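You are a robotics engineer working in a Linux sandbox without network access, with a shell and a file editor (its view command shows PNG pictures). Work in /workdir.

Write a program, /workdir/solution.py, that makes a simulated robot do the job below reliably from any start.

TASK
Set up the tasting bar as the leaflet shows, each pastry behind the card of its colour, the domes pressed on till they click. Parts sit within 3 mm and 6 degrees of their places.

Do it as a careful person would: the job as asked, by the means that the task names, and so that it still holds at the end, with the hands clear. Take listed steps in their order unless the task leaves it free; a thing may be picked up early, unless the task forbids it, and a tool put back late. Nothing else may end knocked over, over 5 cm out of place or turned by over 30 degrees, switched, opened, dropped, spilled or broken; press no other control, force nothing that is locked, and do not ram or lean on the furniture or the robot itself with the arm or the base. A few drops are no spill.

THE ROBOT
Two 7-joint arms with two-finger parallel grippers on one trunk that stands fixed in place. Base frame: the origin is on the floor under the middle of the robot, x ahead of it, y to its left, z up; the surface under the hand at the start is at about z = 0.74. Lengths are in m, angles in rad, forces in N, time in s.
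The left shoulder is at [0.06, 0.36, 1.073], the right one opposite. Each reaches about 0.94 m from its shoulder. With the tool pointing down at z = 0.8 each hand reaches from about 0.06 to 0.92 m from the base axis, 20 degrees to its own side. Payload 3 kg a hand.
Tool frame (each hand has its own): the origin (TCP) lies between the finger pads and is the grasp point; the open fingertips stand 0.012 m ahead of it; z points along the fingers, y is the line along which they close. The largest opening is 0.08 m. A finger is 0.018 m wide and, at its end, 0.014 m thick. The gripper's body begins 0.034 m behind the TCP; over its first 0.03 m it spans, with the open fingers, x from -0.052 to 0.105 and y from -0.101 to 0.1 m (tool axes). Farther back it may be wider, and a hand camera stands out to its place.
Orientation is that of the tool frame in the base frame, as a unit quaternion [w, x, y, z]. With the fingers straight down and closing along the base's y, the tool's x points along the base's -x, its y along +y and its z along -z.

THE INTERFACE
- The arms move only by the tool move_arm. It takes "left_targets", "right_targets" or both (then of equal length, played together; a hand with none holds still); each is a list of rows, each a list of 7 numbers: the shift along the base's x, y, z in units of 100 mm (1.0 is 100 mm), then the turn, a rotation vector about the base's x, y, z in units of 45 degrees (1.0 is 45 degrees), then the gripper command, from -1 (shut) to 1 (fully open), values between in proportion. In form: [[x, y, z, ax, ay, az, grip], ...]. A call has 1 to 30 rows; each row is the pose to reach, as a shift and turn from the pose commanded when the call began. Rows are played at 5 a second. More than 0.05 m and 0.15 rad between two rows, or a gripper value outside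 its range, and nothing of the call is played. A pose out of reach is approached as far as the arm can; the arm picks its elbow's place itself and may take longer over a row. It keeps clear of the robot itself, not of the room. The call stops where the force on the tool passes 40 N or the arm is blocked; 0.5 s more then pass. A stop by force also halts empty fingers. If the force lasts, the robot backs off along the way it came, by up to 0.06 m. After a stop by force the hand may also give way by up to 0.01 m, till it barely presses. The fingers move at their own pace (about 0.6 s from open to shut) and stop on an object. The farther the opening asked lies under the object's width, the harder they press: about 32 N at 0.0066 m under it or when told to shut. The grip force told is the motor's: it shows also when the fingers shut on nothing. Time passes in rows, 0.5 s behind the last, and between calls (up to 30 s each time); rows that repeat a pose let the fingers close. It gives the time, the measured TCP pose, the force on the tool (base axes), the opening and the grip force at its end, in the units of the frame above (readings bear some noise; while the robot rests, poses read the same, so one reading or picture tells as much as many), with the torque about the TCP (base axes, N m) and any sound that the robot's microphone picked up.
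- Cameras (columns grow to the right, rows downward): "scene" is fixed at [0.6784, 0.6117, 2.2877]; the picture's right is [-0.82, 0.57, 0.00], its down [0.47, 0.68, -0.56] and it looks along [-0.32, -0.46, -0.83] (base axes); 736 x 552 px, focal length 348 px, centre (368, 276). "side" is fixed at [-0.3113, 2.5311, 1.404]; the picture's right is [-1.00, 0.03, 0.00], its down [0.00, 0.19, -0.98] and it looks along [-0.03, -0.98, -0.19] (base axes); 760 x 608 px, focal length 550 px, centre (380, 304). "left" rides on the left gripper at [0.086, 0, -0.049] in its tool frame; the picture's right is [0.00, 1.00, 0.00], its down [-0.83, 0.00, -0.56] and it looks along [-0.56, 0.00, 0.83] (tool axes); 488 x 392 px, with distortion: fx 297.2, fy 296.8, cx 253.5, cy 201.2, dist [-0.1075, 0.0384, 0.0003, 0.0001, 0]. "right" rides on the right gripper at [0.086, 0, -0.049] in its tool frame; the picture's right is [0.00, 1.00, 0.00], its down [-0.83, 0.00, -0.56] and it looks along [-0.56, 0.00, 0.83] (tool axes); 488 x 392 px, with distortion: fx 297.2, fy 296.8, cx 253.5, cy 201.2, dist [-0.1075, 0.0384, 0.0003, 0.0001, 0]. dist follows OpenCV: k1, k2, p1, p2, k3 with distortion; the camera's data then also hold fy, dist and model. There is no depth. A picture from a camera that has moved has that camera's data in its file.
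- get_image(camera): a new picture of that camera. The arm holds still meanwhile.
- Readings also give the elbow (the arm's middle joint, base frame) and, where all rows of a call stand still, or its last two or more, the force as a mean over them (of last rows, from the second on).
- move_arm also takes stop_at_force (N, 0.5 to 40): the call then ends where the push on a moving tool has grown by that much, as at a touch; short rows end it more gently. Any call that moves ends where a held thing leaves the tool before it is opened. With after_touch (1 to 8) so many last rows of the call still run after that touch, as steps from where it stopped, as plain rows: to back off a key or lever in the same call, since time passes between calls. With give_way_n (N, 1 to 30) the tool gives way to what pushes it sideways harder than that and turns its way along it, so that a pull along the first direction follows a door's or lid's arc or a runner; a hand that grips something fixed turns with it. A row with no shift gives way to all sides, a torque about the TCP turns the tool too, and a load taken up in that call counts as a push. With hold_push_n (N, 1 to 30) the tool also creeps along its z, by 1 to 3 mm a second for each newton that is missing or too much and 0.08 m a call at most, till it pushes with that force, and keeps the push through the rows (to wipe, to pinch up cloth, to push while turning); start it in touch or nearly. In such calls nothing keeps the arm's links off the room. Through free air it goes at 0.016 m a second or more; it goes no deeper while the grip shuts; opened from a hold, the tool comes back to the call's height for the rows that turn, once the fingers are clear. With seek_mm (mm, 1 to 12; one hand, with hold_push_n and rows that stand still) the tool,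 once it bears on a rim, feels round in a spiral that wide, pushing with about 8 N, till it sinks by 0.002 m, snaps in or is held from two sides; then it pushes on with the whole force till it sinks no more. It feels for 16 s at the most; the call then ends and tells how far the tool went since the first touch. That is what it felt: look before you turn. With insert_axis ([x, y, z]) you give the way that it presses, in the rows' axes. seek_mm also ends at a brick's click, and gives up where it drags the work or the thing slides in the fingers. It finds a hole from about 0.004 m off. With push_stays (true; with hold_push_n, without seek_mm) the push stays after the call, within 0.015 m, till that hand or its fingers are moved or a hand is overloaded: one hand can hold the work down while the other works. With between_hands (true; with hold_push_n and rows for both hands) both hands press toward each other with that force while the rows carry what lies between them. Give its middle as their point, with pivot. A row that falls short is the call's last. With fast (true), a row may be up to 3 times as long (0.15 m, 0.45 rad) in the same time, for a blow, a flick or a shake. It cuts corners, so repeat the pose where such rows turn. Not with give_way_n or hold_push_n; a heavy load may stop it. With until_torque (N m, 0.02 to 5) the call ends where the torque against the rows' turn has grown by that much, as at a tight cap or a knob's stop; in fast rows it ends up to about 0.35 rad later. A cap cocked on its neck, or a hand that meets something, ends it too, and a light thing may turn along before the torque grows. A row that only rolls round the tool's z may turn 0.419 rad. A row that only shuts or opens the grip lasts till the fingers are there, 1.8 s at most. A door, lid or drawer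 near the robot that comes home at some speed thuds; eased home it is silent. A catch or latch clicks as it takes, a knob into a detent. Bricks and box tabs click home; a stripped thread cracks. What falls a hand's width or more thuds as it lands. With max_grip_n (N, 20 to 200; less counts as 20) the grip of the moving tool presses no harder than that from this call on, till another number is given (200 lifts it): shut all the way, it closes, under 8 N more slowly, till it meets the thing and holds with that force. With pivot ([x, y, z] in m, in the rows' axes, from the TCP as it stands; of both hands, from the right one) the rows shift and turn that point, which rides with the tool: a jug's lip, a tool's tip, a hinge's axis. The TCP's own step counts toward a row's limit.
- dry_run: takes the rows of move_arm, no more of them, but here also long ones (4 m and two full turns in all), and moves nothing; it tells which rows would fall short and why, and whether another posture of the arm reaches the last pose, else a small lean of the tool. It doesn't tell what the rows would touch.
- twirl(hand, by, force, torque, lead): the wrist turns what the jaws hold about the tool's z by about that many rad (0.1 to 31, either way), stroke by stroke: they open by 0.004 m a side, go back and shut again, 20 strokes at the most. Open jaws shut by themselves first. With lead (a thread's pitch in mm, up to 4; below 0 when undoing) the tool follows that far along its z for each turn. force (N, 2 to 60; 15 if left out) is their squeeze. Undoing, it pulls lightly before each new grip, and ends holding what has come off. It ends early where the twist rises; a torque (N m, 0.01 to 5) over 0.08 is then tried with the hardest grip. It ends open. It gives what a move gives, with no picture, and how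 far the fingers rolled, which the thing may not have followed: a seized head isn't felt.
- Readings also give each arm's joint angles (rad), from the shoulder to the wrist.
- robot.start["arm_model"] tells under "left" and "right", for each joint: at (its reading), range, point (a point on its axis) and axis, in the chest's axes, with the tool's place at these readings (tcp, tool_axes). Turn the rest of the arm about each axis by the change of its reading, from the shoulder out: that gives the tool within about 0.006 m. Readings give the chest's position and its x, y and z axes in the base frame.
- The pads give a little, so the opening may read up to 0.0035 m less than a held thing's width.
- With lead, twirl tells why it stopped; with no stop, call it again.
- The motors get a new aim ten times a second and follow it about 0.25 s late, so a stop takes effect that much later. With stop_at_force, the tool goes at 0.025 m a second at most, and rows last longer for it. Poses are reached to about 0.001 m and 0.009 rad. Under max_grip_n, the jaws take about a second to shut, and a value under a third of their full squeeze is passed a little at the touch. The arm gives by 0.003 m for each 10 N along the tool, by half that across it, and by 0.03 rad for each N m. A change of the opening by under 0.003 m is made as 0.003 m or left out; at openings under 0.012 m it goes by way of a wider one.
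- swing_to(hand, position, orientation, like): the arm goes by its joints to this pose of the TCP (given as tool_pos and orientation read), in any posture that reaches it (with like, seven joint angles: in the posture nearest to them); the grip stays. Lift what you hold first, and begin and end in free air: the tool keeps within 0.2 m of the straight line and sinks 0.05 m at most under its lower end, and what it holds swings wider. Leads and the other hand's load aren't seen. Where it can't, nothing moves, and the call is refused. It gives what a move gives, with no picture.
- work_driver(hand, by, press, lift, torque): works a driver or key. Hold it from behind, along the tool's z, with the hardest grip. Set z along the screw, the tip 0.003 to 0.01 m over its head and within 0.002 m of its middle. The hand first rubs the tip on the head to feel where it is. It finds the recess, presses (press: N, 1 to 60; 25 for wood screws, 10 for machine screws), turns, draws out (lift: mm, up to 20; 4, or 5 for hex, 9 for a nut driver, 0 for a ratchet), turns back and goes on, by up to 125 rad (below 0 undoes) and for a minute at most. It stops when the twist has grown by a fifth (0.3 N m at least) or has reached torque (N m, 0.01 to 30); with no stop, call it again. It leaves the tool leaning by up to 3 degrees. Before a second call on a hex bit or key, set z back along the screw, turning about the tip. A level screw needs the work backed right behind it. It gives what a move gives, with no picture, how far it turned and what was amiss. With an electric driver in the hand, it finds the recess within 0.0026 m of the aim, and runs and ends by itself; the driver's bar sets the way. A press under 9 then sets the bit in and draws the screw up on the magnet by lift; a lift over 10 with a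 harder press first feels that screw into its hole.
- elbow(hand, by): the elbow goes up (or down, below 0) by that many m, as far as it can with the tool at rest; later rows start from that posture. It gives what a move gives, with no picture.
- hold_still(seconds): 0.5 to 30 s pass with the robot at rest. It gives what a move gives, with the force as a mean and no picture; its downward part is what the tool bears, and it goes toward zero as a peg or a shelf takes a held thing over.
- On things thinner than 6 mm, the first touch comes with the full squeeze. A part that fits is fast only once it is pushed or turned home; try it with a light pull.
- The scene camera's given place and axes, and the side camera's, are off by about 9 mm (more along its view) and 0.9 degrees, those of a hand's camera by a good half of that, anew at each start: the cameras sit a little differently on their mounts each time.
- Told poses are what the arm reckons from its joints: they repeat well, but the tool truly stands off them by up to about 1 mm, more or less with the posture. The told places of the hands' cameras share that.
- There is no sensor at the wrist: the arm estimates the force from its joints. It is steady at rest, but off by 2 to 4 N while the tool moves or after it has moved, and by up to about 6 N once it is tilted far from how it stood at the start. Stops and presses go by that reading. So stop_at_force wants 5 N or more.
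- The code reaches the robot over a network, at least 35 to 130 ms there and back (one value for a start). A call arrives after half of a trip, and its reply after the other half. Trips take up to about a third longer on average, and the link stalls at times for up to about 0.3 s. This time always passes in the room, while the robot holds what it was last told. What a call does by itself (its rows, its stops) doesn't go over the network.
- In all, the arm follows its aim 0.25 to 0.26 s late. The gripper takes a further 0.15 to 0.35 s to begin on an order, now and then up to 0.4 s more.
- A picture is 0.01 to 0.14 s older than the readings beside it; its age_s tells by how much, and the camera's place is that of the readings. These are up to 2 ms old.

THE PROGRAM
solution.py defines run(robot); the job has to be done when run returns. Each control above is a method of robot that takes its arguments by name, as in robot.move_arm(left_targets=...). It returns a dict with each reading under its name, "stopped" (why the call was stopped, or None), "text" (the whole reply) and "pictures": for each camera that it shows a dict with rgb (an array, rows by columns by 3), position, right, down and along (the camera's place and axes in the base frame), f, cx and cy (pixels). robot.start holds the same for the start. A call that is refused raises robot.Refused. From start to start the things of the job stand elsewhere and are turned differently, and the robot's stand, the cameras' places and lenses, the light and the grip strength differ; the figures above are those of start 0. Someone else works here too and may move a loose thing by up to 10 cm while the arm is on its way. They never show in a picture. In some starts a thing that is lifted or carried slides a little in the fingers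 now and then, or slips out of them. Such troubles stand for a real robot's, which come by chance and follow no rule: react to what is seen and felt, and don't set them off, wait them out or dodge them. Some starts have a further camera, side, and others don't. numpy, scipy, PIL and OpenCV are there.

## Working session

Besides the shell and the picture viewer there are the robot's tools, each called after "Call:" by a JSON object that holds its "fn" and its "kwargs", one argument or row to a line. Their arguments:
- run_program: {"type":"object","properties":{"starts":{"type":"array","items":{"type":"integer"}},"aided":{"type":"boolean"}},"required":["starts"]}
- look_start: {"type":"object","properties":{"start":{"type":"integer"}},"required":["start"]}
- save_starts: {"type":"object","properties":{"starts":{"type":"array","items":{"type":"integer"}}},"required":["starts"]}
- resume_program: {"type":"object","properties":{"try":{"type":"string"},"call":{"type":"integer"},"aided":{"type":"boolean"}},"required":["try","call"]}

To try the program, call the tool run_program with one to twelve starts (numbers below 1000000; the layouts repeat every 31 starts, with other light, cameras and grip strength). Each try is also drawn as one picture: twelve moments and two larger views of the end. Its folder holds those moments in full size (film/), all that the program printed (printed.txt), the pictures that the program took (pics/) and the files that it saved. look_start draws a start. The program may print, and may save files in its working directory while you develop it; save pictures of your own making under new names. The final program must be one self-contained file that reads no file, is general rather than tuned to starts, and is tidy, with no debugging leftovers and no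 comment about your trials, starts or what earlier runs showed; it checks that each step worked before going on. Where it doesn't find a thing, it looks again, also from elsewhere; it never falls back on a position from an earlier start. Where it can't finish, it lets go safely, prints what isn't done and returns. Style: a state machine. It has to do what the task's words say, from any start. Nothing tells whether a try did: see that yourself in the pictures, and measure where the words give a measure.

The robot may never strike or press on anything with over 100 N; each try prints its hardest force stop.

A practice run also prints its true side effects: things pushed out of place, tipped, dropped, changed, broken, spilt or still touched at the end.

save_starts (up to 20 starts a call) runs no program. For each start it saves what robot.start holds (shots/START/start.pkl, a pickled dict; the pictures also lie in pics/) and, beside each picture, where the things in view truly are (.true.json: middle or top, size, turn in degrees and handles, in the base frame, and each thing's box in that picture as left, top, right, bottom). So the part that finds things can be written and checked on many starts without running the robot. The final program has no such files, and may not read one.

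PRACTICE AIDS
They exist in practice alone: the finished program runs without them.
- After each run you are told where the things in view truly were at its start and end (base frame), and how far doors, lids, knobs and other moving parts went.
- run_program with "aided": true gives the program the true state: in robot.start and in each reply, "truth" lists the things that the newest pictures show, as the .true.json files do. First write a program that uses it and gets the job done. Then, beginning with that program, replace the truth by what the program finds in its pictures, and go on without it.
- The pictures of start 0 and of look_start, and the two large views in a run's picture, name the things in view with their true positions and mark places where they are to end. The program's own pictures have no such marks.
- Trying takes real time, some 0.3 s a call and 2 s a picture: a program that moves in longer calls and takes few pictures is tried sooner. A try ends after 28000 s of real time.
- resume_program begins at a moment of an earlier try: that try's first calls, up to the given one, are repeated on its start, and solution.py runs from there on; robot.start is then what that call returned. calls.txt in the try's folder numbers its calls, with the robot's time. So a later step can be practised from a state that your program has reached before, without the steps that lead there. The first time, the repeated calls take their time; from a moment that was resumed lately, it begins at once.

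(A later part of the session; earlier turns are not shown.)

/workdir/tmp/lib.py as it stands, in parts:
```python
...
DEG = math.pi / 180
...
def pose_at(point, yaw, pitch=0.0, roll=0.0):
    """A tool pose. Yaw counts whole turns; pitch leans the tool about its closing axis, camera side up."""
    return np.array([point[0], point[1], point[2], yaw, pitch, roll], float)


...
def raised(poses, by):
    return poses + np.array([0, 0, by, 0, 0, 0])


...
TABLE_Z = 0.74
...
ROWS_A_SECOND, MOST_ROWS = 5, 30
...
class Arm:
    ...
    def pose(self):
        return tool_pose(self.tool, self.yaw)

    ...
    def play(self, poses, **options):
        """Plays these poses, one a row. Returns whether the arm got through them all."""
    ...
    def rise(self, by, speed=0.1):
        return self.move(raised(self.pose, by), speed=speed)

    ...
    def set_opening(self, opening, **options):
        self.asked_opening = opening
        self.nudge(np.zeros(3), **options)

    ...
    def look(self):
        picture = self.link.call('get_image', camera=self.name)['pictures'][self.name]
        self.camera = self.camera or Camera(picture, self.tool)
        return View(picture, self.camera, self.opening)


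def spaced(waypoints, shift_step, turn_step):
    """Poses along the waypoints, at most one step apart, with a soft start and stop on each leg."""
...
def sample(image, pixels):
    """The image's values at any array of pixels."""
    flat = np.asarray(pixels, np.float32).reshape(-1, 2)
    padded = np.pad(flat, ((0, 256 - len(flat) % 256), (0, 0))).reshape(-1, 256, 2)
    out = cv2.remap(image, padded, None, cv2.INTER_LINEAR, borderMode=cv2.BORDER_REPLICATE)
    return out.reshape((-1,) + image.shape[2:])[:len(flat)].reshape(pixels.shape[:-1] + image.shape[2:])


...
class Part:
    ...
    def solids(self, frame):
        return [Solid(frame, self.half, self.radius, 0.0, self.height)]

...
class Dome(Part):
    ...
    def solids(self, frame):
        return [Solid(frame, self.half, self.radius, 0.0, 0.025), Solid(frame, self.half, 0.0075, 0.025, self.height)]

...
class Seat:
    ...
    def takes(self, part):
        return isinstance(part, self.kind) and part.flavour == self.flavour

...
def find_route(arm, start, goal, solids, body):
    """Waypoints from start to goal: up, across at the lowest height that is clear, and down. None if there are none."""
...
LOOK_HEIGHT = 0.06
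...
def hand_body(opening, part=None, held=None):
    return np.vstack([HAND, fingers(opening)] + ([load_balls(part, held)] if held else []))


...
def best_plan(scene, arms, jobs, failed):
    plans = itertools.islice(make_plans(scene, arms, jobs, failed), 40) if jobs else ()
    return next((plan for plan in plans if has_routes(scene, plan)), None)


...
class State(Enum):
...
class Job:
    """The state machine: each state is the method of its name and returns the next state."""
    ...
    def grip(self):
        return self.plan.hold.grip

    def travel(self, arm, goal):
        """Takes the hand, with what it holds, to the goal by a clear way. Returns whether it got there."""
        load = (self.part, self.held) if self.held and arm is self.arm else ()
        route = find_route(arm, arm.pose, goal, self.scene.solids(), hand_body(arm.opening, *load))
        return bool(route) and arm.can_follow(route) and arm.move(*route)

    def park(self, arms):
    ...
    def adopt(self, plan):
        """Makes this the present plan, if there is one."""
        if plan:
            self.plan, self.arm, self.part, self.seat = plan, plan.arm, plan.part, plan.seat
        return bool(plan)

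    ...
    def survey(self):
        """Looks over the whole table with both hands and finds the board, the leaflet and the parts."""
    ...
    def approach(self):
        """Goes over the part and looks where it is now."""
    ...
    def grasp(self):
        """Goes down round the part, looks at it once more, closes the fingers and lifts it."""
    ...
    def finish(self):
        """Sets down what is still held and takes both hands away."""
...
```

```bash
cd /workdir; cat dev/src/50_job*
```

```text
# ---------------------------------------------------------------- the job

# Survey poses of the left hand (x, y, z, yaw, pitch in degrees); the right hand takes their mirror images.
# The second round looks from elsewhere.
SURVEYS = (((0.42, 0.48, 1.12, 0, 15), (0.68, 0.42, 1.12, 0, 5), (0.66, 0.07, 1.12, 10, 5),
            (0.45, 0.08, 1.12, 0, 15), (0.63, 0.08, 1.03, -110, 10), (0.60, 0.0, 1.0, 45, 10)),
           ((0.40, 0.52, 1.04, 60, 10), (0.62, 0.56, 1.04, 70, 10), (0.70, 0.32, 1.04, -170, -10),
            (0.68, 0.12, 1.06, -60, 10), (0.42, 0.22, 1.02, -50, 10)))
MOST_TRIES, MOST_MISSES, MOST_NUDGES, MOST_SURVEYS = 9, 18, 5, 30
TOUCH, MOST_PRESS = 5.0, 33.0
SOFT_SINK = 0.004
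CENTRED = 0.0013        # a pastry farther off the middle of its cup is nudged there


class State(Enum):
    SURVEY = auto()
    CHOOSE = auto()
    APPROACH = auto()
    GRASP = auto()
    CARRY = auto()
    AIM = auto()
    INSERT = auto()
    PRESS = auto()
    RELEASE = auto()
    CHECK = auto()
    CENTRE = auto()
    PUT_BACK = auto()
    FINISH = auto()
    DONE = auto()


class Job:
    """The state machine: each state is the method of its name and returns the next state."""

    def __init__(self, robot):
        self.link = Link(robot)
        self.arms = [Arm(self.link, 'left'), Arm(self.link, 'right')]
        self.scene = Scene()
        self.surveys = 0
        self.rounds, self.views = 0, []     # survey rounds and their views since anything was last touched
        self.lost_at = None                 # where to look more closely in the next survey
        self.tries, self.nudges, self.failed_plans, self.given_up = Counter(), Counter(), [], set()
        self.doubted = set()                # seats at which the board seemed moved
        self.plan = self.arm = self.part = None
        self.seat = self.fallbacks = None   # where the part is taken, and where it can be put back
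        self.held = None                    # its frame in the tool, while it is held
        self.held_share = None              # how well its outline fitted there at best
        self.board = None                   # the board as this hand's camera has it
        self.known_poses = {}               # tool poses that are known to have the part at a seat
        self.overview = None                # the part as seen from over it
        self.goal = self.misses = self.spiral = None

    def run(self):
        state = State.SURVEY
        while state is not State.DONE:
            try:
                state = getattr(self, state.name.lower())()
            except self.link.robot.Refused as refusal:
                print('The robot refused:', refusal)
                state = State.DONE if state is State.FINISH else State.FINISH
        for seat in self.scene.seats:
            if not self.scene.is_filled(seat):
                print('Not done:', seat)

    # ---- helpers

    @property
    def grip(self):
        return self.plan.hold.grip

    def travel(self, arm, goal):
        """Takes the hand, with what it holds, to the goal by a clear way. Returns whether it got there."""
        load = (self.part, self.held) if self.held and arm is self.arm else ()
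        route = find_route(arm, arm.pose, goal, self.scene.solids(), hand_body(arm.opening, *load))
        return bool(route) and arm.can_follow(route) and arm.move(*route)

    def park(self, arms):
        for arm in arms:
            is_parked = np.linalg.norm(arm.pose[:3] - arm.park[:3]) < 0.02 or self.travel(arm, arm.park)
            if not is_parked:
                arm.rise(max(0.03, 0.98 - arm.pose[2]))
                is_parked = self.travel(arm, arm.park)
            if arm.twist > 0.15 if is_parked else arm.pose[2] > 0.95:
                arm.swing_home()

    def look_round(self, arm):
        """Views from the survey's poses and from round the place where a part was lost."""
        self.park(self.arms)
        arm.set_opening(FULL_OPENING)
        poses = [pose_at((x, y * arm.side, z), yaw * arm.side * DEG, pitch * DEG)
                 for x, y, z, yaw, pitch in SURVEYS[self.rounds % len(SURVEYS)]]
        if self.lost_at is not None and arm is self.arm:
            x, y = self.lost_at[:2] - arm.shoulder[:2]
            poses += [pose_at((*self.lost_at[:2], TABLE_Z + 0.2), math.atan2(y, x) + yaw * DEG, 10 * DEG) for yaw in (-60, 0, 60)]
        return [arm.look() for pose in poses if self.travel(arm, pose)]

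    def find_board(self):
        """Finds the board and calibrates both cameras on it."""
        own_views = [[view for view in self.views if view.camera is arm.camera] for arm in self.arms]
        if not all(own_views):
            return
        for views in own_views:
            views[0].camera.correction[:3] = find_pads(views)
            for view in views:
                view.update()
        coarse = spot_board(self.views)
        fits = [calibrate(views, coarse) for views in own_views] if coarse else []
        if fits and min(fit.share for fit in fits) > 0.3:
            a, b = (fit.frame for fit in fits)
            self.scene.board = upright((*(a.origin + b.origin)[:2] / 2, TABLE_Z), a.yaw + wrap(b.yaw - a.yaw) / 2)

    def adopt(self, plan):
        """Makes this the present plan, if there is one."""
        if plan:
            self.plan, self.arm, self.part, self.seat = plan, plan.arm, plan.part, plan.seat
        return bool(plan)

    def go_over_part(self):
        """Takes the other hand away and this one, open, over the part. Returns whether it got there."""
        arm = self.arm
        self.rounds, self.views = 0, []
        self.park(other for other in self.arms if other is not arm or arm.twist > 0.45)
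        if arm.asked_opening != self.grip.opening:
            arm.set_opening(self.grip.opening)
        return self.travel(arm, raised(self.plan.pick, LOOK_HEIGHT))

    def fail(self, what):
        """Counts a failed try on the present part."""
        print(f'{self.part}: {what}')
        self.tries[self.part] += 1
        self.failed_plans.append(self.plan)

    def lose(self, what):
        """Backs off and has the part looked for."""
        self.fail(what)
        self.held = self.part.frame = self.part.seat = None
        self.lost_at = self.arm.pose[:3]
        self.arm.rise(max(0.05, TABLE_Z + self.part.height + 0.1 - self.arm.pose[2]))
        return State.SURVEY

    def aim_hand(self, frame):
        """Notes that the part stands at this frame and sets the goal so that the planned hold fits it."""
        hold, pick = self.plan.hold.frame, self.plan.pick
        planned = tool_frame(pick) @ hold
        self.part.frame = self.part.like(frame, planned)
        self.goal = tool_pose(self.part.frame @ hold.inverse(), pick[3])

    def close_on_part(self):
        arm, part = self.arm, self.part
        if part.is_soft:
            snug = self.grip.width - 0.0006 * min(self.tries[part], 3)
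            arm.set_opening(self.grip.width + 0.004, max_grip_n=part.grip_force)
            arm.cradle([snug - 0.0013] * 2 + [snug] * 2, SOFT_SINK)
        else:
            arm.set_opening(0.0, max_grip_n=part.grip_force)
        pose = arm.pose
        self.held = tool_frame(pose_at(pose, self.goal[3], pose[4], self.goal[5])).inverse() @ part.frame
        self.held.origin[1], self.held_share = self.plan.hold.frame.origin[1], SURE_SHARE

    def feels_part(self):
        return self.arm.opening > 0.0015 and self.arm.squeeze > 0.8

    def watch_part(self):
        """Looks at the held part and notes if it has slid. Returns the view, or None if the part is gone."""
        arm, part = self.arm, self.part
        view = arm.look()
        fit = measure_held(view, part, self.held, self.held_share)
        is_seen = fit.share > 0.4 and part.solids(fit.frame)[0].distance(view.tool.origin) < 0.009
        if not (self.feels_part() or part.is_soft and is_seen):
            if part.is_soft:
                arm.set_opening(self.grip.width - 0.003)
            if not self.feels_part():
                return None
        self.held, self.held_share = view.tool.inverse() @ fit.frame, max(self.held_share, fit.share)
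        return view

    def watch_board(self, view, load):
        """Notes where this view has the board at the seat. Returns False if the board seems to have been moved."""
        scene, seat = self.scene, self.seat
        fit = scene.measure_board(view, self.board, seat, load)
        if fit.share < 0.35 or apart(fit.frame(seat.frame.origin), scene.board(seat.frame.origin)) > SEAT_TOLERANCE:
            return seat in self.doubted or fit.count < 10 and self.board is not scene.board
        if fit.count > 25:
            self.board = fit.frame
        return True

    def sees_pastry_shifted(self, view):
        """Whether the pastry that the held dome is to cover has left the middle of its cup."""
        pastry = next(part for part in self.scene.parts if part.seat in self.seat.needs)
        fit, offset = self.scene.find_in_seat(view, self.board, pastry, pastry.seat)
        is_shifted = fit.share > SURE_SHARE and np.linalg.norm(offset) > 1.7 * CENTRED and self.nudges[pastry] < MOST_NUDGES
        if is_shifted:
            pastry.offset = offset
        return is_shifted

    def has_clicked(self):
        return any('snap' in sound or 'click' in sound for sound in self.link.sounds)

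    def set_down_here(self):
        """Lowers the held part until it touches something."""
        lowest = self.part.solids(self.arm.tool @ self.held)[0].bounds[0][2]
        self.arm.lower(raised(self.arm.pose, TABLE_Z - lowest), TOUCH)
        self.seat = Spot(self.arm.tool @ self.held)

    # ---- states

    def survey(self):
        """Looks over the whole table with both hands and finds the board, the leaflet and the parts."""
        scene = self.scene
        for arm in self.arms:
            self.views += self.look_round(arm)
        self.surveys, self.rounds, self.lost_at = self.surveys + 1, self.rounds + 1, None
        if scene.board:
            scene.find_board_again(self.views)
        else:
            self.find_board()
        if scene.board:
            scene.leaflet = find_leaflet(self.views) or scene.leaflet
            scene.review(self.views)
            scene.find_missing(self.views, everywhere=self.surveys > 1)
        if self.rounds < len(SURVEYS) and not all(part.frame for part in scene.parts):
            return State.SURVEY
        return State.CHOOSE if scene.board else State.FINISH

    def choose(self):
        """Picks the next part of the first unfinished step, with a hand and a grip for it."""
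        scene = self.scene
        for part in scene.parts:
            if (isinstance(part, Pastry) and part.seat and not scene.is_covered(part.seat)
                    and np.linalg.norm(part.offset) > CENTRED and self.nudges[part] < MOST_NUDGES):
                self.nudges[part] += 1
                if self.adopt(centring_plan(scene, self.arms, part)):
                    return State.CENTRE
        may_survey = not self.rounds and self.surveys < MOST_SURVEYS
        waiting = [seat for seat in scene.open_seats() if seat not in self.given_up]
        if not waiting:
            return State.SURVEY if may_survey else State.FINISH
        step = [seat for seat in waiting if seat.kind is waiting[0].kind]
        loose = [part for part in scene.parts if part.frame and not part.seat and self.tries[part] < MOST_TRIES]
        jobs = [(part, seat) for seat in step for part in loose if seat.takes(part)]
        fallen = list(dict.fromkeys(part for part, _ in jobs if part.is_askew))
        jobs = [(part, seat) for part, seat in jobs if part not in fallen]
        plan = shifting_plan(scene, self.arms, fallen, self.failed_plans) or best_plan(scene, self.arms, jobs, self.failed_plans)
        if jobs and not plan:
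            movable = [part for part in loose if not isinstance(part, Card)]
            plan = clearing_plan(scene, self.arms, jobs, movable, self.failed_plans)
        if self.adopt(plan):
            self.tries[self.part] += isinstance(self.seat, Spot)
            return State.APPROACH
        if may_survey:
            return State.SURVEY
        self.given_up.update(step)
        return State.CHOOSE

    def approach(self):
        """Goes over the part and looks where it is now."""
        arm, part, scene = self.arm, self.part, self.scene
        if not self.go_over_part():
            self.fail('the hand did not get over it')
            return State.CHOOSE
        self.overview = arm.look()
        frame = scene.find_near(part, [self.overview], part.frame, 0.015)
        if frame is None:
            scene.mistaken.append((part, part.frame.origin))
            return self.lose('not where it was')
        if apart(frame.origin, part.frame.origin) > 0.005:
            self.tries[part] += 1
            part.frame = frame
            return State.CHOOSE
        self.aim_hand(frame)
        return State.GRASP

    def grasp(self):
        """Goes down round the part, looks at it once more, closes the fingers and lifts it."""
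        arm, part, scene = self.arm, self.part, self.scene
        over = SOFT_SINK * part.is_soft
        arm.move(raised(self.goal, LOOK_HEIGHT - 0.005))
        if arm.lower(raised(self.goal, over), TOUCH) > 0.002:
            return self.lose('the hand met something on its way down')
        view = arm.look()
        fit = scene.measure(part, [view], part.frame, may_turn=False)
        if fit.share < 0.35 or apart(fit.frame.origin, part.frame.origin) > 0.005:
            return self.lose('not between the fingers')
        self.fallbacks = scene.fallback_spots(part)
        self.aim_hand(scene.measure(part, [self.overview, view], fit.frame, (6, 3, 2), may_turn=False, rise=0.001).frame)
        arm.move(raised(self.goal, over))
        self.close_on_part()
        if not part.is_soft and abs(arm.opening - self.grip.width) > 0.004:
            arm.set_opening(self.grip.opening)
            return self.lose('missed by the fingers')
        self.known_poses = {spot: [self.goal] for spot in self.fallbacks if apart(spot.frame.origin, part.frame.origin) < 0.006}
        self.known_poses[self.seat] = [self.plan.place]
        part.frame = None
        arm.rise(0.03, speed=0.05)
        return State.CARRY if self.watch_part() else self.lose('slipped out')

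    def carry(self):
        """Takes the part over its place."""
        arm, part, scene = self.arm, self.part, self.scene
        options = stances(arm, part, self.held, self.seat.release_frame(scene.board), release_opening(self.grip), scene.solids())
        options.sort(key=lambda stance: stance.cost + part.flip_cost * stance.flipped + travel_cost(arm.pose, stance.pose))
        self.board, self.misses, self.spiral = scene.board, 0, 0
        for pose in [stance.pose for stance in options[:6]] + self.known_poses.get(self.seat, []):
            if self.travel(arm, raised(pose, LOOK_HEIGHT)):
                return State.AIM
            if not self.watch_part():
                return self.lose('slipped out')
        self.fail('no way to its place')
        return State.PUT_BACK

    def aim(self):
        """Measures the part in the fingers and the board, and brings the part close over its place."""
        arm, part, seat = self.arm, self.part, self.seat
        for is_close in (False, True)[self.misses > 0:]:
            view = self.watch_part()
            if not view:
                return self.lose('slipped out')
            now = arm.tool @ self.held
            if isinstance(seat, Seat) and not self.watch_board(view, part.solids(now)):
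                self.doubted.add(seat)
                self.fail('the board is not where it was')
                return State.PUT_BACK
            if isinstance(seat, Seat) and isinstance(part, Dome) and not is_close and self.sees_pastry_shifted(view):
                self.fail('the pastry has shifted')
                return State.PUT_BACK
            board = self.board
            if isinstance(seat, Seat) and isinstance(part, (Pastry, Dome)):
                board = self.scene.centre_on_cup(view.without(part.solids(now) * part.is_soft), board, seat)
            self.goal = tool_pose(part.like(seat.release_frame(board), now) @ self.held.inverse(), arm.yaw)
            if not is_close:
                arm.move(raised(self.goal, arm.pose[2] - self.goal[2] - 0.003))
                arm.lower(raised(self.goal, seat.depth + 0.012), TOUCH + 1)
        return State.INSERT

    def insert(self):
        """Lowers the part into its place; after each landing on the rim, at the next point of a small spiral."""
        arm, part, seat = self.arm, self.part, self.seat
        angle, radius = 2.4 * self.spiral, 0.0006 * self.spiral ** 0.6
        goal = self.goal + [radius * math.cos(angle), radius * math.sin(angle), 0, 0, 0, 0]
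        self.link.sounds.clear()
        arm.lower(raised(goal, seat.depth + 0.004), TOUCH + 1)
        left = arm.lower(goal, TOUCH + 1, 0.002) if seat.depth else arm.lower(raised(goal, -0.006), TOUCH, 0.001)
        if not part.is_soft and not self.feels_part():
            return self.lose('slipped out')
        is_dome = isinstance(part, Dome) and isinstance(seat, Seat)
        if not seat.depth or left < 0.45 * seat.depth or is_dome and self.has_clicked():
            return State.PRESS if is_dome else State.RELEASE
        self.misses, self.spiral, self.held_share = self.misses + 1, self.spiral + 1, SURE_SHARE
        if left > seat.depth + 0.002:       # it touched early, so it has slid down in the fingers
            self.spiral = 0
        if left > seat.depth - 0.002:       # it stands on the rim, which tells how high it sits in the fingers
            self.held = arm.tool.inverse() @ Frame((seat.depth - left) * UP) @ arm.tool @ self.held
        arm.rise(seat.depth + 0.006)
        if self.misses < MOST_MISSES:
            return State.AIM
        self.fail('does not go in')
        arm.rise(0.03)
        return State.PUT_BACK

    def press(self):
        """Presses the dome down until it clicks. If the hand leans or it won't click, leaves it for a new grip."""
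        arm = self.arm
        for _ in range(24 if abs(self.goal[4]) < 24 * DEG else 0):
            if self.has_clicked() or arm.push > MOST_PRESS:
                break
            arm.nudge(-0.0015 * UP)
        arm.nudge(0.0003 * max(0.0, arm.push - 2) * UP)
        if not self.has_clicked():
            self.fail('has not clicked')
            self.seat = Spot(self.seat.release_frame(self.board))
        return State.RELEASE

    def release(self):
        """Opens the fingers and takes the hand up."""
        self.arm.set_opening(release_opening(self.grip))
        self.held = None
        self.arm.rise(LOOK_HEIGHT)
        return State.CHECK

    def check(self):
        """Looks whether the part stands where it was to go."""
        part, seat, scene = self.part, self.seat, self.scene
        view = self.arm.look()
        if isinstance(seat, Spot):
            part.frame = scene.find_near(part, [view], seat.frame, 0.015)
            if not part.frame:
                return self.lose('did not stay where it was set down')
            part.is_askew = part.frame.tilt > LEVEL
            return State.CHOOSE if seat is self.plan.seat else State.SURVEY
        self.watch_board(view, part.solids(self.board @ seat.frame))
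        fit, offset = scene.find_in_seat(view, self.board, part, seat)
        if fit.share < 0.35 or np.linalg.norm(offset) > SEAT_TOLERANCE + part.play:
            return self.lose('is not in its place')
        scene.put(part, seat, offset)
        return State.CHOOSE

    def centre(self):
        """Nudges a pastry to the middle of its cup: the fingers close there until both just touch it."""
        arm, part, seat, scene = self.arm, self.part, self.seat, self.scene
        if not self.go_over_part():
            return State.CHOOSE
        view, self.board = arm.look().without(part.solids(Frame(part.offset) @ part.frame)), scene.board
        if not self.watch_board(view, []):
            self.doubted.add(seat)
            return State.SURVEY
        self.aim_hand(scene.centre_on_cup(view, self.board, seat) @ seat.frame)
        arm.move(raised(self.goal, 0.02))
        if arm.lower(self.goal, TOUCH, 0.002) < 0.003:
            arm.set_opening(self.grip.width, max_grip_n=part.grip_force)
        return State.RELEASE

    def put_back(self):
        """Chooses where to set down a part that can't be brought to its place."""
        if self.fallbacks:
            self.seat = self.fallbacks.pop(0)
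            return State.CARRY
        self.set_down_here()
        return State.RELEASE

    def finish(self):
        """Sets down what is still held and takes both hands away."""
        if self.held:
            self.set_down_here()
            self.release()
        self.park(self.arms)
        return State.DONE


def run(robot):
    Job(robot).run()
```

```bash
cd /workdir; cat dev/logger.py; echo ------; cat dev/rv.py; echo ------; cat tmp/mkexp.py; echo -----; cat dev/build.sh; echo ----; cat dev/ev.py; ls runs | tail -30
```

```text
import pickle as _pk
class _Logged:
    def __init__(s,robot):
        s._r=robot; s.start=robot.start; s.Refused=robot.Refused; s._f=open('log.pkl','wb'); s.n=0; s._put('start',{},robot.start); s.t=0
    def _put(s,name,kw,r):
        r=dict(r); r['pictures']={c:{k:v for k,v in p.items() if k!='rgb'} for c,p in r.get('pictures',{}).items()}
        s.t=r.get('t',getattr(s,'t',0))
        _pk.dump((s.n,name,kw,r),s._f); s._f.flush()
    def __getattr__(s,name):
        def f(**kw):
            r=getattr(s._r,name)(**kw); s.n+=1; s._put(name,kw,r); return r
        return f
_run=run
def run(robot):
    global LOG,measure_held
    LOG=_Logged(robot); tr=open('trace.txt','w'); notes=[]; mm=lambda v:','.join('%.1f'%(x*1e3) for x in v); fr=open('scenes.pkl','wb')
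    def wrapped(name):
        f=getattr(Job,name)
        def g(self):
            n=LOG.n; notes.clear(); r=f(self); p=self.plan
            if name=='choose' and p: notes.append('cost %.0f yaw %.0f>%.0f pitch %.0f %s'%(p.cost,p.pick[3]/DEG,p.place[3]/DEG,p.pick[4]/DEG,type(p.seat).__name__))
            if name=='survey': notes[:]=[x for x in notes if x.startswith('R')]+['missing '+','.join(str(q) for q in self.scene.parts if not q.frame)]
            print(n,'%.0f'%LOG.t,name,'>',r.name,str(self.part).replace(' ','_'),self.arm and self.arm.name[0],*notes,file=tr,flush=True)
            F=lambda f:f and (f.origin,f.axes); sc=self.scene
            _pk.dump(dict(n0=n,n1=LOG.n,state=name,next=r.name,part=self.part and sc.parts.index(self.part),board=F(sc.board),leaflet=F(sc.leaflet),held=F(self.held),goal=self.goal,
                     seat=sc.seats.index(self.seat) if self.seat in sc.seats else None,parts=[(F(q.frame),q.seat and sc.seats.index(q.seat)) for q in sc.parts],
                     cams={a.name:a.camera and (F(a.camera.seat),a.camera.correction,a.camera.table_tint) for a in self.arms}),fr); fr.flush()
            return r
        setattr(Job,name,g)
    if 'Job' in globals():
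        for st in State:
            if st.name!='DONE': wrapped(st.name.lower())
        mb,mh,ms,cb,lo,fa=Scene.measure_board,measure_held,Scene.measure,globals()['calibrate'],Arm.lower,Job.fail
        def mb2(self,view,board,seat,load):
            f=mb(self,view,board,seat,load); notes.append('B(%s %.2f %d)'%(mm(self.board.local(f.frame(seat.frame.origin))[:2]-seat.frame.origin[:2]),f.share,f.count)); return f
        def mh2(view,part,held,*a):
            f=mh(view,part,held,*a); lv=upright(view.tool.origin,tool_pose(view.tool,0)[3]); o=view.tool@held; rv=cv2.Rodrigues(lv.axes.T@f.frame.axes@o.axes.T@lv.axes)[0][:,0]/DEG
            notes.append('H(%s p%.1f y%.1f %.2f %d)'%(mm((lv.local(f.frame.origin)-lv.local(o.origin))[::2]),rv[1],rv[2],f.share,f.count)); return f
        def ms2(self,part,views,frame,*a,**k):
            f=ms(self,part,views,frame,*a,**k)
            if len(views)==1 and f.share>.3 or part.seat: notes.append('%s(%s %.2f %d)'%('R'+part.name[:2] if part.seat else 'M',mm((f.frame.origin-frame.origin)[:2]),f.share,f.count))
            return f
        def cb2(views,coarse):
            f=cb(views,coarse); notes.append('Rcal(%.2f %d)'%(f.share,f.count)); return f
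        def lo2(self,goal,force,step=0.004):
            h=lo(self,goal,force,step)
            if h>.0012: notes.append('left%.1f'%(h*1e3))
            return h
        def fa2(self,what): notes.append('!!'+what); return fa(self,what)
        Scene.measure_board,measure_held,Scene.measure,Arm.lower,Job.fail=mb2,mh2,ms2,lo2,fa2; globals()['calibrate']=cb2
    _run(LOG)
------
"Replay helpers for v2 logs: R=Run(name); R.view(n) = View of the get_image call n; R.scene(n) = scene as known before call n; R.state(n)"
import sys; sys.path.insert(0,'/workdir/dev')
from runs import *
G=lib(); globals().update(G)
class Run:
    def __init__(s,run):
        s.run=run; s.d=f'/workdir/runs/{run}'; s.L={}; s.rd={}; s.file={}; rd=None
        fs=iter(sorted([f for f in glob.glob(s.d+'/pics/*.png') if not os.path.basename(f).startswith('000')],key=lambda f:int(os.path.basename(f).split('_')[0])))
        for n,name,kw,r in log(run,False):
            if 'left_tool_pos' in r: rd=r
            s.L[n]=(name,kw,r); s.rd[n]=rd
            if name=='get_image': s.file[n]=next(fs,None)
        s.S=[]
        with open(s.d+'/scenes.pkl','rb') as f:
            while True:
                try: s.S.append(pickle.load(f))
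                except EOFError: break
        s.cams={}
        for h,c in s.S[-1]['cams'].items():
            cam=Camera.__new__(Camera); cam.seat=Frame(*c[0]); cam.correction=c[1]; cam.table_tint=c[2]; s.cams[h]=cam
    def view(s,n):
        name,kw,r=s.L[n]; h=kw['camera']; p=dict(r['pictures'][h]); p['rgb']=cv2.imread(s.file[n])[:,:,::-1].copy()
        return View(p,s.cams[h],s.rd[n][h+'_grip_width'])
    def state(s,n): return next(x for x in s.S if x['n0']<n<=x['n1'])
    def before(s,n): return s.S[max(0,s.S.index(s.state(n))-1)] if False else s.S[max(0,[i for i,x in enumerate(s.S) if x['n0']<n<=x['n1']][0]-1)]
    def scene(s,n,after=False):
        x=s.state(n) if after else s.before(n); sc=Scene(); F=lambda f:f and Frame(*f); sc.board=F(x['board']); sc.leaflet=F(x['leaflet'])
        for p,(f,k) in zip(sc.parts,x['parts']): p.frame=F(f); p.seat=None if k is None else sc.seats[k]
        sc.trodden=[np.array(f[0]) for f,k in s.S[0]['parts'] if f]; sc.note_holders(); return sc
    def looks(s,state=None,kind=None):
        names=[p.name for p in Scene().parts]
        return [n for n in s.file if n<=s.S[-1]['n1'] and (state is None or s.state(n)['state'] in state) and (kind is None or s.state(n)['part'] is not None and names[s.state(n)['part']] in kind)]
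    def truth(s,n,name): return [t for t in s.L[n][2].get('truth',[]) if name in t['name']]
def show(ims,cols,scale=1.0,labels=None): sheet(ims,'/workdir/tmp/a.png',cols,scale,labels or ['']*len(ims))
------
"mkexp.py RUN call body.py : solution.py = src + state of that run at that call + body"
import sys; sys.path.insert(0,'/workdir/dev')
from rv import *
import base64,subprocess
R=Run(sys.argv[1]); n=int(sys.argv[2]); x=[s for s in R.S if s['n1']<=n][-1]; st=R.L[0][2]
blob=base64.b64encode(pickle.dumps(dict(x=x,arm_model=st['arm_model'],chest=st['chest position'],trodden=[np.array(f[0]) for f,k in R.S[0]['parts'] if f],first=R.S[0]))).decode()
open('/workdir/tmp/exp.py','w').write('''
import pickle as _p,base64 as _b
_S=_p.loads(_b.b64decode(%r))
def restore(robot):
    robot.start.setdefault('arm_model',_S['arm_model']); robot.start.setdefault('chest position',_S['chest'])
    job=Job(robot); x=_S['x']; sc=job.scene; F=lambda f:f and Frame(*f); sc.board=F(x['board']); sc.leaflet=F(x['leaflet'])
    for y in (_S['first'],x):
        for p,(f,k) in zip(sc.parts,y['parts']): p.frame=F(f); p.seat=None if k is None else sc.seats[k]
        sc.note_holders()
    sc.trodden=_S['trodden']; job.surveys=1
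    for a in job.arms:
        c=x['cams'][a.name]; a.camera=Camera.__new__(Camera); a.camera.seat=Frame(*c[0]); a.camera.correction=c[1]; a.camera.table_tint=c[2]
        p=a.pose; a.yaw=math.atan2(p[1]-a.shoulder[1],p[0]-a.shoulder[0])+a.side*a.read('joint angles')[6]*(1 if a.side>0 else 1)*a.side*a.side
        a.asked_opening=0.0 if a.squeeze>8 else a.opening
    return job,x
'''%blob+open(sys.argv[3]).read())
subprocess.run(['/workdir/dev/build.sh','tmp/exp.py'])
-----
#!/bin/bash
# build.sh [experiment.py] : src + experiment + logger ; build.sh final : src only
cd /workdir
if [ "$1" = final ]; then cat dev/src/*.py > solution.py; else cat dev/src/*.py $1 dev/logger.py > solution.py; fi
python3 -m py_compile solution.py
----
"ev.py RUN.. : newest truth of each thing against its seat (mm)"
import sys; sys.path.insert(0,'/workdir/dev')
from rv import *
TN={'cup':'cup','pastry':'bak','card':'flav','rod':'rod','sign':'tasting sign','toothpick pot':'pot'}
for run in sys.argv[1:]:
    R=Run(run); ns=[n for n in R.L if R.L[n][2].get('truth')][::-1]
    B=[t for n in ns for t in R.truth(n,'board')][0]; board=upright((*B['centre'][:2],.74),B['yaw']*DEG); o=[]
    for seat in list_seats():
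        if seat.kind.name not in TN: continue
        at=board(seat.frame.origin); c=None
        for n in ns[:150]:
            c=[t for t in R.truth(n,TN[seat.kind.name]) if (seat.flavour or '') in t['name'] and apart(t['centre'],at)<.012]
            if c: break
        if not c: o.append(seat.kind.name[:2]+':--'); continue
        t=c[0]; d=(board.local(t["centre"])-seat.frame.origin)*1e3-(0,.5,0); dz=d[2]-{'cup':10,'pastry':12,'card':18,'rod':65.5,'sign':20,'toothpick pot':32}[seat.kind.name]
        o.append('%s:%.1f,%.1f'%(seat.kind.name[:2],d[0],d[1])+('z%.0f'%dz if abs(dz)>1.5 else '')+('t%d'%t['tilt'] if t['tilt']>2 else '')+('!' if math.hypot(*d[:2])>2.5 else ''))
    print(run,*o)
019_start155
019_start62
020_start124
020_start155
020_start62
021_start0
021_start124
021_start155
022_start0
022_start1
022_start6
023_start1
023_start19
023_start23
023_start25
023_start28
023_start4
023_start5
023_start6
024_start4
025_start1
025_start23
025_start25
025_start26
025_start4
025_start5
026_start1
026_start23
026_start4
026_start5
```

```bash
cd /workdir; cat > dev/exp_drop.py <<'EOF'


def run(robot):
    import random
    job = Job(robot); sc = job.scene
    rnd = random.Random(int(abs(robot.start['left_tool_pos'][0]) * 1e5))
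    while job.survey() is State.SURVEY: pass
    def some(kind, n): return rnd.sample([p for p in sc.parts if isinstance(p, kind) and p.frame], n)
    places = []
    for part in some(Rod, 2) + some(Card, 3) + some(Pot, 1) + some(Sign, 1) + some(Cup, 2) + some(Dome, 2) + some(Pastry, 2):
        seats = [s for s in sc.seats if s.takes(part)]
        if not job.adopt(best_plan(sc, job.arms, [(part, rnd.choice(seats))], [])): print('no plan', part); continue
        if job.approach() is not State.GRASP: continue
        if job.grasp() is not State.CARRY: continue
        arm = job.arm
        route = find_route(arm, arm.pose, raised(job.plan.place, LOOK_HEIGHT), sc.solids(), hand_body(arm.opening, part, job.held))
        if route:
            poses = spaced([arm.pose, *route], 0.18 / ROWS_A_SECOND, 0.125)
            k = rnd.randrange(min(2, len(poses) - 1), len(poses))
            if k: arm.play(poses[:k])
        places.append((arm, arm.pose[:3], part))
        print('drop', part, np.round(arm.pose[:3], 3), 'low %.0f' % (1e3 * (part.solids(arm.tool @ job.held)[0].bounds[0][2] - TABLE_Z)))
        arm.set_opening(job.grip.width + 0.006)
        job.held = None
        arm.set_opening(job.grip.width + 0.02)
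        arm.rise(0.06)
    print('dropped', job.link.robot.n)
    job.rounds, job.views = 0, []
    job.survey(); job.survey()
    for arm, at, part in places:
        job.park(a for a in job.arms if a is not arm)
        x, y = at[:2] - arm.shoulder[:2]
        for yaw in (-60, 0, 60):
            if job.travel(arm, pose_at((*at[:2], TABLE_Z + 0.2), math.atan2(y, x) + yaw * DEG, 10 * DEG)):
                arm.look(); print('look', job.link.robot.n, part)
    job.finish()
EOF
dev/build.sh dev/exp_drop.py; echo ok
```

```text
ok
```

Call:
{"fn": "run_program", "kwargs": {
  "starts": [0,6,19,4],
  "aided": true
}}

```text
start 0: the program ran to its end; ended at 683 s after 467 calls; force stops 0; side effects: none; picture: runs/027_start0/film.png
truly, at the start (base frame, m): tasting board middle [0.648, 0.052, 0.755], turned -90.0 degrees; sample cup middle [0.699, 0.501, 0.75], turned 54.0 degrees; green bakpia pastry middle [0.82, 0.29, 0.756], turned 91.0 degrees; green flavour card middle [0.804, -0.166, 0.768], turned -97.0 degrees; sample cup middle [0.568, 0.457, 0.75], turned -9.0 degrees; yellow bakpia pastry middle [0.818, 0.41, 0.756], turned 91.0 degrees; yellow flavour card middle [0.784, -0.325, 0.768], turned -97.0 degrees; sample cup middle [0.623, 0.37, 0.75], turned 118.0 degrees; purple bakpia pastry middle [0.821, 0.23, 0.756], turned 91.0 degrees; purple flavour card middle [0.814, -0.087, 0.768], turned -97.0 degrees; sample cup middle [0.417, 0.438, 0.75], turned 79.0 degrees; brown bakpia pastry middle [0.819, 0.35, 0.756], turned 91.0 degrees; brown flavour card middle [0.794, -0.246, 0.768], turned -97.0 degrees; sign rod middle [0.776, 0.082, 0.813], turned 82.0 degrees; sign rod middle [0.766, 0.013, 0.813], turned 82.0 degrees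; tasting sign middle [0.442, 0.218, 0.762], turned -84.0 degrees
truly, at the end (base frame, m): tasting board middle [0.648, 0.052, 0.755], turned -90.0 degrees; sample cup middle [0.699, 0.501, 0.75], turned 54.0 degrees; green bakpia pastry middle [0.82, 0.29, 0.756], turned 91.0 degrees; green flavour card middle [0.804, -0.166, 0.768], turned -97.0 degrees; sample cup middle [0.634, 0.165, 0.78], turned -9.0 degrees; yellow bakpia pastry middle [0.712, 0.385, 0.752], turned 85.0 degrees; yellow flavour card middle [0.727, -0.213, 0.743], turned -93.0 degrees; sample cup middle [0.623, 0.37, 0.75], turned 118.0 degrees; purple bakpia pastry middle [0.821, 0.23, 0.756], turned 91.0 degrees; purple flavour card middle [0.609, 0.043, 0.788], turned -90.0 degrees; sample cup middle [0.469, 0.394, 0.75], turned 81.0 degrees; brown bakpia pastry middle [0.616, -0.048, 0.782], turned -71.0 degrees; brown flavour card middle [0.688, -0.184, 0.741], turned -6.0 degrees; sign rod middle [0.691, 0.203, 0.778], turned 22.0 degrees; sign rod middle [0.827, 0.17, 0.748], turned -104.0 degrees; tasting sign middle [0.534, 0.16, 0.762], turned -86.0 degrees
drop rod [0.716 0.141 0.916] low 69
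drop rod [0.722 0.111 0.912] low 67
drop brown card [ 0.718 -0.164  0.824] low 56
drop purple card [0.61  0.032 0.845] low 75
drop yellow card [ 0.738 -0.215  0.819] low 50
drop toothpick pot [ 0.571 -0.348  0.822] low 38
drop sign [0.538 0.114 0.864] low 86
drop cup [0.638 0.169 0.838] low 74
cup: not where it was
drop dome [ 0.665 -0.182  0.825] low 43
drop dome [ 0.648 -0.249  0.84 ] low 58
drop yellow pastry [0.714 0.388 0.8  ] low 36
drop brown pastry [ 0.608 -0.009  0.856] low 93
dropped 246
look 345 rod
look 348 rod
look 351 rod
look 354 rod
look 357 rod
look 360 rod
look 365 brown card
look 368 brown card
look 371 brown card
look 374 purple card
look 377 purple card
look 380 purple card
look 384 yellow card
look 387 yellow card
look 390 yellow card
look 394 toothpick pot
look 397 toothpick pot
look 400 toothpick pot
look 403 sign
look 406 sign
look 409 sign
look 415 cup
look 418 cup
look 421 cup
look 427 dome
look 430 dome
look 433 dome
look 436 dome
look 439 dome
look 442 dome
look 448 yellow pastry
look 451 yellow pastry
look 454 yellow pastry
look 458 brown pastry
look 461 brown pastry
look 464 brown pastry

start 6: the program ran to its end; ended at 672 s after 463 calls; force stops 0; side effects: none; picture: runs/027_start6/film.png
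truly, at the start (base frame, m): tasting board middle [0.628, -0.043, 0.755], turned -92.0 degrees; sample cup middle [0.726, 0.395, 0.75], turned -100.0 degrees; green bakpia pastry middle [0.827, 0.157, 0.756], turned 87.0 degrees; green flavour card middle [0.747, -0.228, 0.768], turned -90.0 degrees; sample cup middle [0.47, 0.305, 0.75], turned -62.0 degrees; yellow bakpia pastry middle [0.832, 0.277, 0.756], turned 87.0 degrees; yellow flavour card middle [0.746, -0.388, 0.768], turned -90.0 degrees; sample cup middle [0.383, 0.029, 0.75], turned 58.0 degrees; purple bakpia pastry middle [0.824, 0.097, 0.756], turned 87.0 degrees; purple flavour card middle [0.747, -0.148, 0.768], turned -90.0 degrees; sample cup middle [0.656, 0.298, 0.75], turned 149.0 degrees; brown bakpia pastry middle [0.829, 0.217, 0.756], turned 87.0 degrees; brown flavour card middle [0.746, -0.308, 0.768], turned -90.0 degrees; sign rod middle [0.769, 0.013, 0.813], turned 90.0 degrees; sign rod middle [0.77, -0.057, 0.813], turned 90.0 degrees; tasting sign middle [0.379, -0.085, 0.762], turned -155.0 degrees
truly, at the end (base frame, m): tasting board middle [0.628, -0.043, 0.755], turned -92.0 degrees; sample cup middle [0.726, 0.395, 0.75], turned -100.0 degrees; green bakpia pastry middle [0.827, 0.157, 0.756], turned 87.0 degrees; green flavour card middle [0.711, -0.213, 0.751], turned -90.0 degrees; sample cup middle [0.47, 0.305, 0.75], turned -62.0 degrees; yellow bakpia pastry middle [0.83, 0.277, 0.756], turned 76.0 degrees; yellow flavour card middle [0.746, -0.387, 0.768], turned -90.0 degrees; sample cup middle [0.397, 0.028, 0.75], turned 58.0 degrees; purple bakpia pastry middle [0.824, 0.097, 0.756], turned 87.0 degrees; purple flavour card middle [0.714, -0.139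, 0.767], turned -91.0 degrees; sample cup middle [0.618, 0.137, 0.78], turned 134.0 degrees; brown bakpia pastry middle [0.569, -0.083, 0.782], turned 86.0 degrees; brown flavour card middle [0.629, -0.177, 0.771], turned -91.0 degrees; sign rod middle [0.727, 0.033, 0.805], turned 91.0 degrees; sign rod middle [0.718, -0.126, 0.748], turned 180.0 degrees; tasting sign middle [0.612, -0.068, 0.792], turned -107.0 degrees
drop rod [ 0.736 -0.09   0.896] low 51
drop rod [0.727 0.033 0.902] low 56
drop purple card [ 0.733 -0.14   0.811] low 44
drop brown card [ 0.61  -0.168  0.839] low 70
drop green card [ 0.739 -0.212  0.81 ] low 42
drop toothpick pot [ 0.437 -0.37   0.818] low 32
drop sign [ 0.604 -0.094  0.935] low 156
drop cup [0.638 0.151 0.833] low 69
drop cup [0.398 0.029 0.798] low 34
drop dome [ 0.565 -0.286  0.823] low 41
drop dome [ 0.595 -0.27   0.836] low 54
drop brown pastry [ 0.568 -0.083  0.857] low 92
yellow pastry: slipped out
dropped 252
look 345 rod
look 348 rod
look 351 rod
look 354 rod
look 358 rod
look 362 purple card
look 365 purple card
look 368 purple card
look 371 brown card
look 374 brown card
look 377 brown card
look 380 green card
look 383 green card
look 386 green card
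look 390 toothpick pot
look 393 toothpick pot
look 396 toothpick pot
look 399 sign
look 402 sign
look 405 sign
look 411 cup
look 414 cup
look 417 cup
look 423 cup
look 426 cup
look 429 cup
look 433 dome
look 436 dome
look 439 dome
look 442 dome
look 445 dome
look 448 dome
look 454 brown pastry
look 457 brown pastry
look 460 brown pastry

start 19: the program ran to its end; ended at 711 s after 470 calls; force stops 0; side effects: none; picture: runs/027_start19/film.png
truly, at the start (base frame, m): tasting board middle [0.608, 0.188, 0.755], turned -91.0 degrees; sample cup middle [0.66, 0.447, 0.75], turned 97.0 degrees; green bakpia pastry middle [0.756, 0.357, 0.756], turned 85.0 degrees; green flavour card middle [0.78, -0.04, 0.768], turned -90.0 degrees; sample cup middle [0.894, 0.332, 0.75], turned 179.0 degrees; yellow bakpia pastry middle [0.766, 0.476, 0.756], turned 85.0 degrees; yellow flavour card middle [0.78, -0.2, 0.768], turned -90.0 degrees; sample cup middle [0.372, 0.548, 0.75], turned 140.0 degrees; purple bakpia pastry middle [0.751, 0.297, 0.756], turned 85.0 degrees; purple flavour card middle [0.78, 0.04, 0.768], turned -90.0 degrees; sample cup middle [0.379, 0.263, 0.75], turned -148.0 degrees; brown bakpia pastry middle [0.761, 0.417, 0.756], turned 85.0 degrees; brown flavour card middle [0.78, -0.12, 0.768], turned -90.0 degrees; sign rod middle [0.741, 0.197, 0.813], turned 105.0 degrees; sign rod middle [0.759, 0.129, 0.813], turned 105.0 degrees; tasting sign middle [0.504, 0.161, 0.762], turned -89.0 degrees
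truly, at the end (base frame, m): tasting board middle [0.608, 0.188, 0.755], turned -91.0 degrees; sample cup middle [0.617, 0.347, 0.78], turned 95.0 degrees; green bakpia pastry middle [0.71, 0.402, 0.756], turned -82.0 degrees; sample cup middle [0.894, 0.332, 0.75], turned 179.0 degrees; yellow bakpia pastry middle [0.766, 0.476, 0.756], turned 85.0 degrees; yellow flavour card middle [0.696, -0.207, 0.741], turned -90.0 degrees; sample cup middle [0.372, 0.548, 0.75], turned 140.0 degrees; purple bakpia pastry middle [0.751, 0.297, 0.756], turned 85.0 degrees; purple flavour card middle [0.74, 0.048, 0.741], turned -87.0 degrees; sample cup middle [0.393, 0.255, 0.75], turned -147.0 degrees; brown bakpia pastry middle [0.704, 0.333, 0.756], turned 71.0 degrees; sign rod middle [0.729, 0.209, 0.829], turned 104.0 degrees; sign rod middle [0.667, 0.27, 0.835], turned 103.0 degrees; tasting sign middle [0.575, 0.169, 0.779], turned -86.0 degrees; toothpick pot middle [0.47, -0.037, 0.772], turned 46.0 degrees; dome lid middle [0.589, 0.096, 0.808], turned 13.0 degrees
drop rod [0.668 0.269 0.917] low 71
drop rod [0.731 0.208 0.899] low 53
drop green card [0.669 0.146 0.837] low 67
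drop yellow card [ 0.717 -0.214  0.808] low 39
drop purple card [0.765 0.049 0.813] low 42
drop toothpick pot [ 0.47  -0.038  0.818] low 35
drop sign [0.537 0.212 0.845] low 64
drop cup [0.617 0.347 0.839] low 76
drop cup [0.392 0.252 0.797] low 33
drop dome [ 0.54  -0.078  0.828] low 47
drop dome [0.589 0.095 0.873] low 91
drop brown pastry [0.722 0.338 0.822] low 57
drop green pastry [0.715 0.351 0.815] low 51
dropped 259
look 348 rod
look 351 rod
look 354 rod
look 357 rod
look 360 rod
look 363 rod
look 366 green card
look 369 green card
look 372 green card
look 377 yellow card
look 380 yellow card
look 383 yellow card
look 389 toothpick pot
look 392 toothpick pot
look 395 toothpick pot
look 401 sign
look 404 sign
look 407 sign
look 410 cup
look 413 cup
look 416 cup
look 422 cup
look 425 cup
look 428 cup
look 432 dome
look 435 dome
look 438 dome
look 441 dome
look 444 dome
look 447 dome
look 453 brown pastry
look 456 brown pastry
look 459 brown pastry
look 462 green pastry
look 465 green pastry
look 468 green pastry

start 4: the program ran to its end; ended at 776 s after 488 calls; force stops 0; side effects: none; picture: runs/027_start4/film.png
truly, at the start (base frame, m): tasting board middle [0.613, 0.045, 0.755], turned 94.0 degrees; sample cup middle [0.568, 0.444, 0.75], turned -27.0 degrees; green bakpia pastry middle [0.846, 0.261, 0.756], turned 91.0 degrees; green flavour card middle [0.783, -0.147, 0.768], turned -89.0 degrees; sample cup middle [0.564, 0.337, 0.75], turned -149.0 degrees; yellow bakpia pastry middle [0.844, 0.381, 0.756], turned 91.0 degrees; yellow flavour card middle [0.786, -0.307, 0.768], turned -89.0 degrees; sample cup middle [0.455, 0.267, 0.75], turned 38.0 degrees; purple bakpia pastry middle [0.847, 0.201, 0.756], turned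 91.0 degrees; purple flavour card middle [0.782, -0.067, 0.768], turned -89.0 degrees; sample cup middle [0.731, 0.408, 0.75], turned -145.0 degrees; brown bakpia pastry middle [0.845, 0.321, 0.756], turned 91.0 degrees; brown flavour card middle [0.784, -0.227, 0.768], turned -89.0 degrees; sign rod middle [0.759, 0.108, 0.813], turned 108.0 degrees; sign rod middle [0.781, 0.041, 0.813], turned 108.0 degrees; tasting sign middle [0.489, -0.071, 0.762], turned -92.0 degrees
truly, at the end (base frame, m): tasting board middle [0.613, 0.045, 0.755], turned 94.0 degrees; sample cup middle [0.568, 0.444, 0.75], turned -27.0 degrees; green bakpia pastry middle [0.846, 0.261, 0.756], turned 91.0 degrees; green flavour card middle [0.744, -0.156, 0.741], turned -90.0 degrees; sample cup middle [0.603, 0.096, 0.786], turned -134.0 degrees; yellow bakpia pastry middle [0.697, 0.279, 0.76], turned -92.0 degrees; yellow flavour card middle [0.704, -0.218, 0.741], turned -55.0 degrees; sample cup middle [0.455, 0.267, 0.75], turned 38.0 degrees; purple bakpia pastry middle [0.847, 0.201, 0.756], turned 91.0 degrees; purple flavour card middle [0.717, 0.034, 0.741], turned 85.0 degrees; sample cup middle [0.65, 0.233, 0.78], turned -146.0 degrees; brown bakpia pastry middle [0.616, 0.143, 0.778], turned 100.0 degrees; sign rod middle [0.684, 0.089, 0.778], turned 81.0 degrees; sign rod middle [0.667, 0.061, 0.778], turned 95.0 degrees; tasting sign middle [0.517, -0.023, 0.762], turned -89.0 degrees; toothpick pot middle [0.562, 0.081, 0.802], turned -90.0 degrees
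drop rod [0.71  0.072 0.894] low 49
drop rod [0.742 0.111 0.9  ] low 54
drop green card [ 0.774 -0.142  0.812] low 44
drop purple card [0.675 0.048 0.842] low 74
drop yellow card [ 0.751 -0.221  0.833] low 63
drop toothpick pot [0.561 0.099 0.856] low 73
drop sign [0.517 0.022 0.875] low 97
drop cup [0.656 0.241 0.826] low 63
drop cup [0.601 0.092 0.835] low 72
drop dome [ 0.648 -0.121  0.842] low 61
drop dome [ 0.583 -0.205  0.853] low 72
drop yellow pastry [0.676 0.231 0.82 ] low 55
drop brown pastry [0.62  0.145 0.853] low 86
dropped 269
look 359 rod
look 362 rod
look 365 rod
look 368 rod
look 371 rod
look 374 rod
look 379 green card
look 382 green card
look 385 green card
look 388 purple card
look 391 purple card
look 394 purple card
look 398 yellow card
look 401 yellow card
look 404 yellow card
look 410 toothpick pot
look 413 toothpick pot
look 416 toothpick pot
look 419 sign
look 422 sign
look 425 sign
look 428 cup
look 431 cup
look 434 cup
look 438 cup
look 441 cup
look 444 cup
look 450 dome
look 453 dome
look 456 dome
look 459 dome
look 462 dome
look 465 dome
look 471 yellow pastry
look 474 yellow pastry
look 477 yellow pastry
look 480 brown pastry
look 483 brown pastry
look 486 brown pastry
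```

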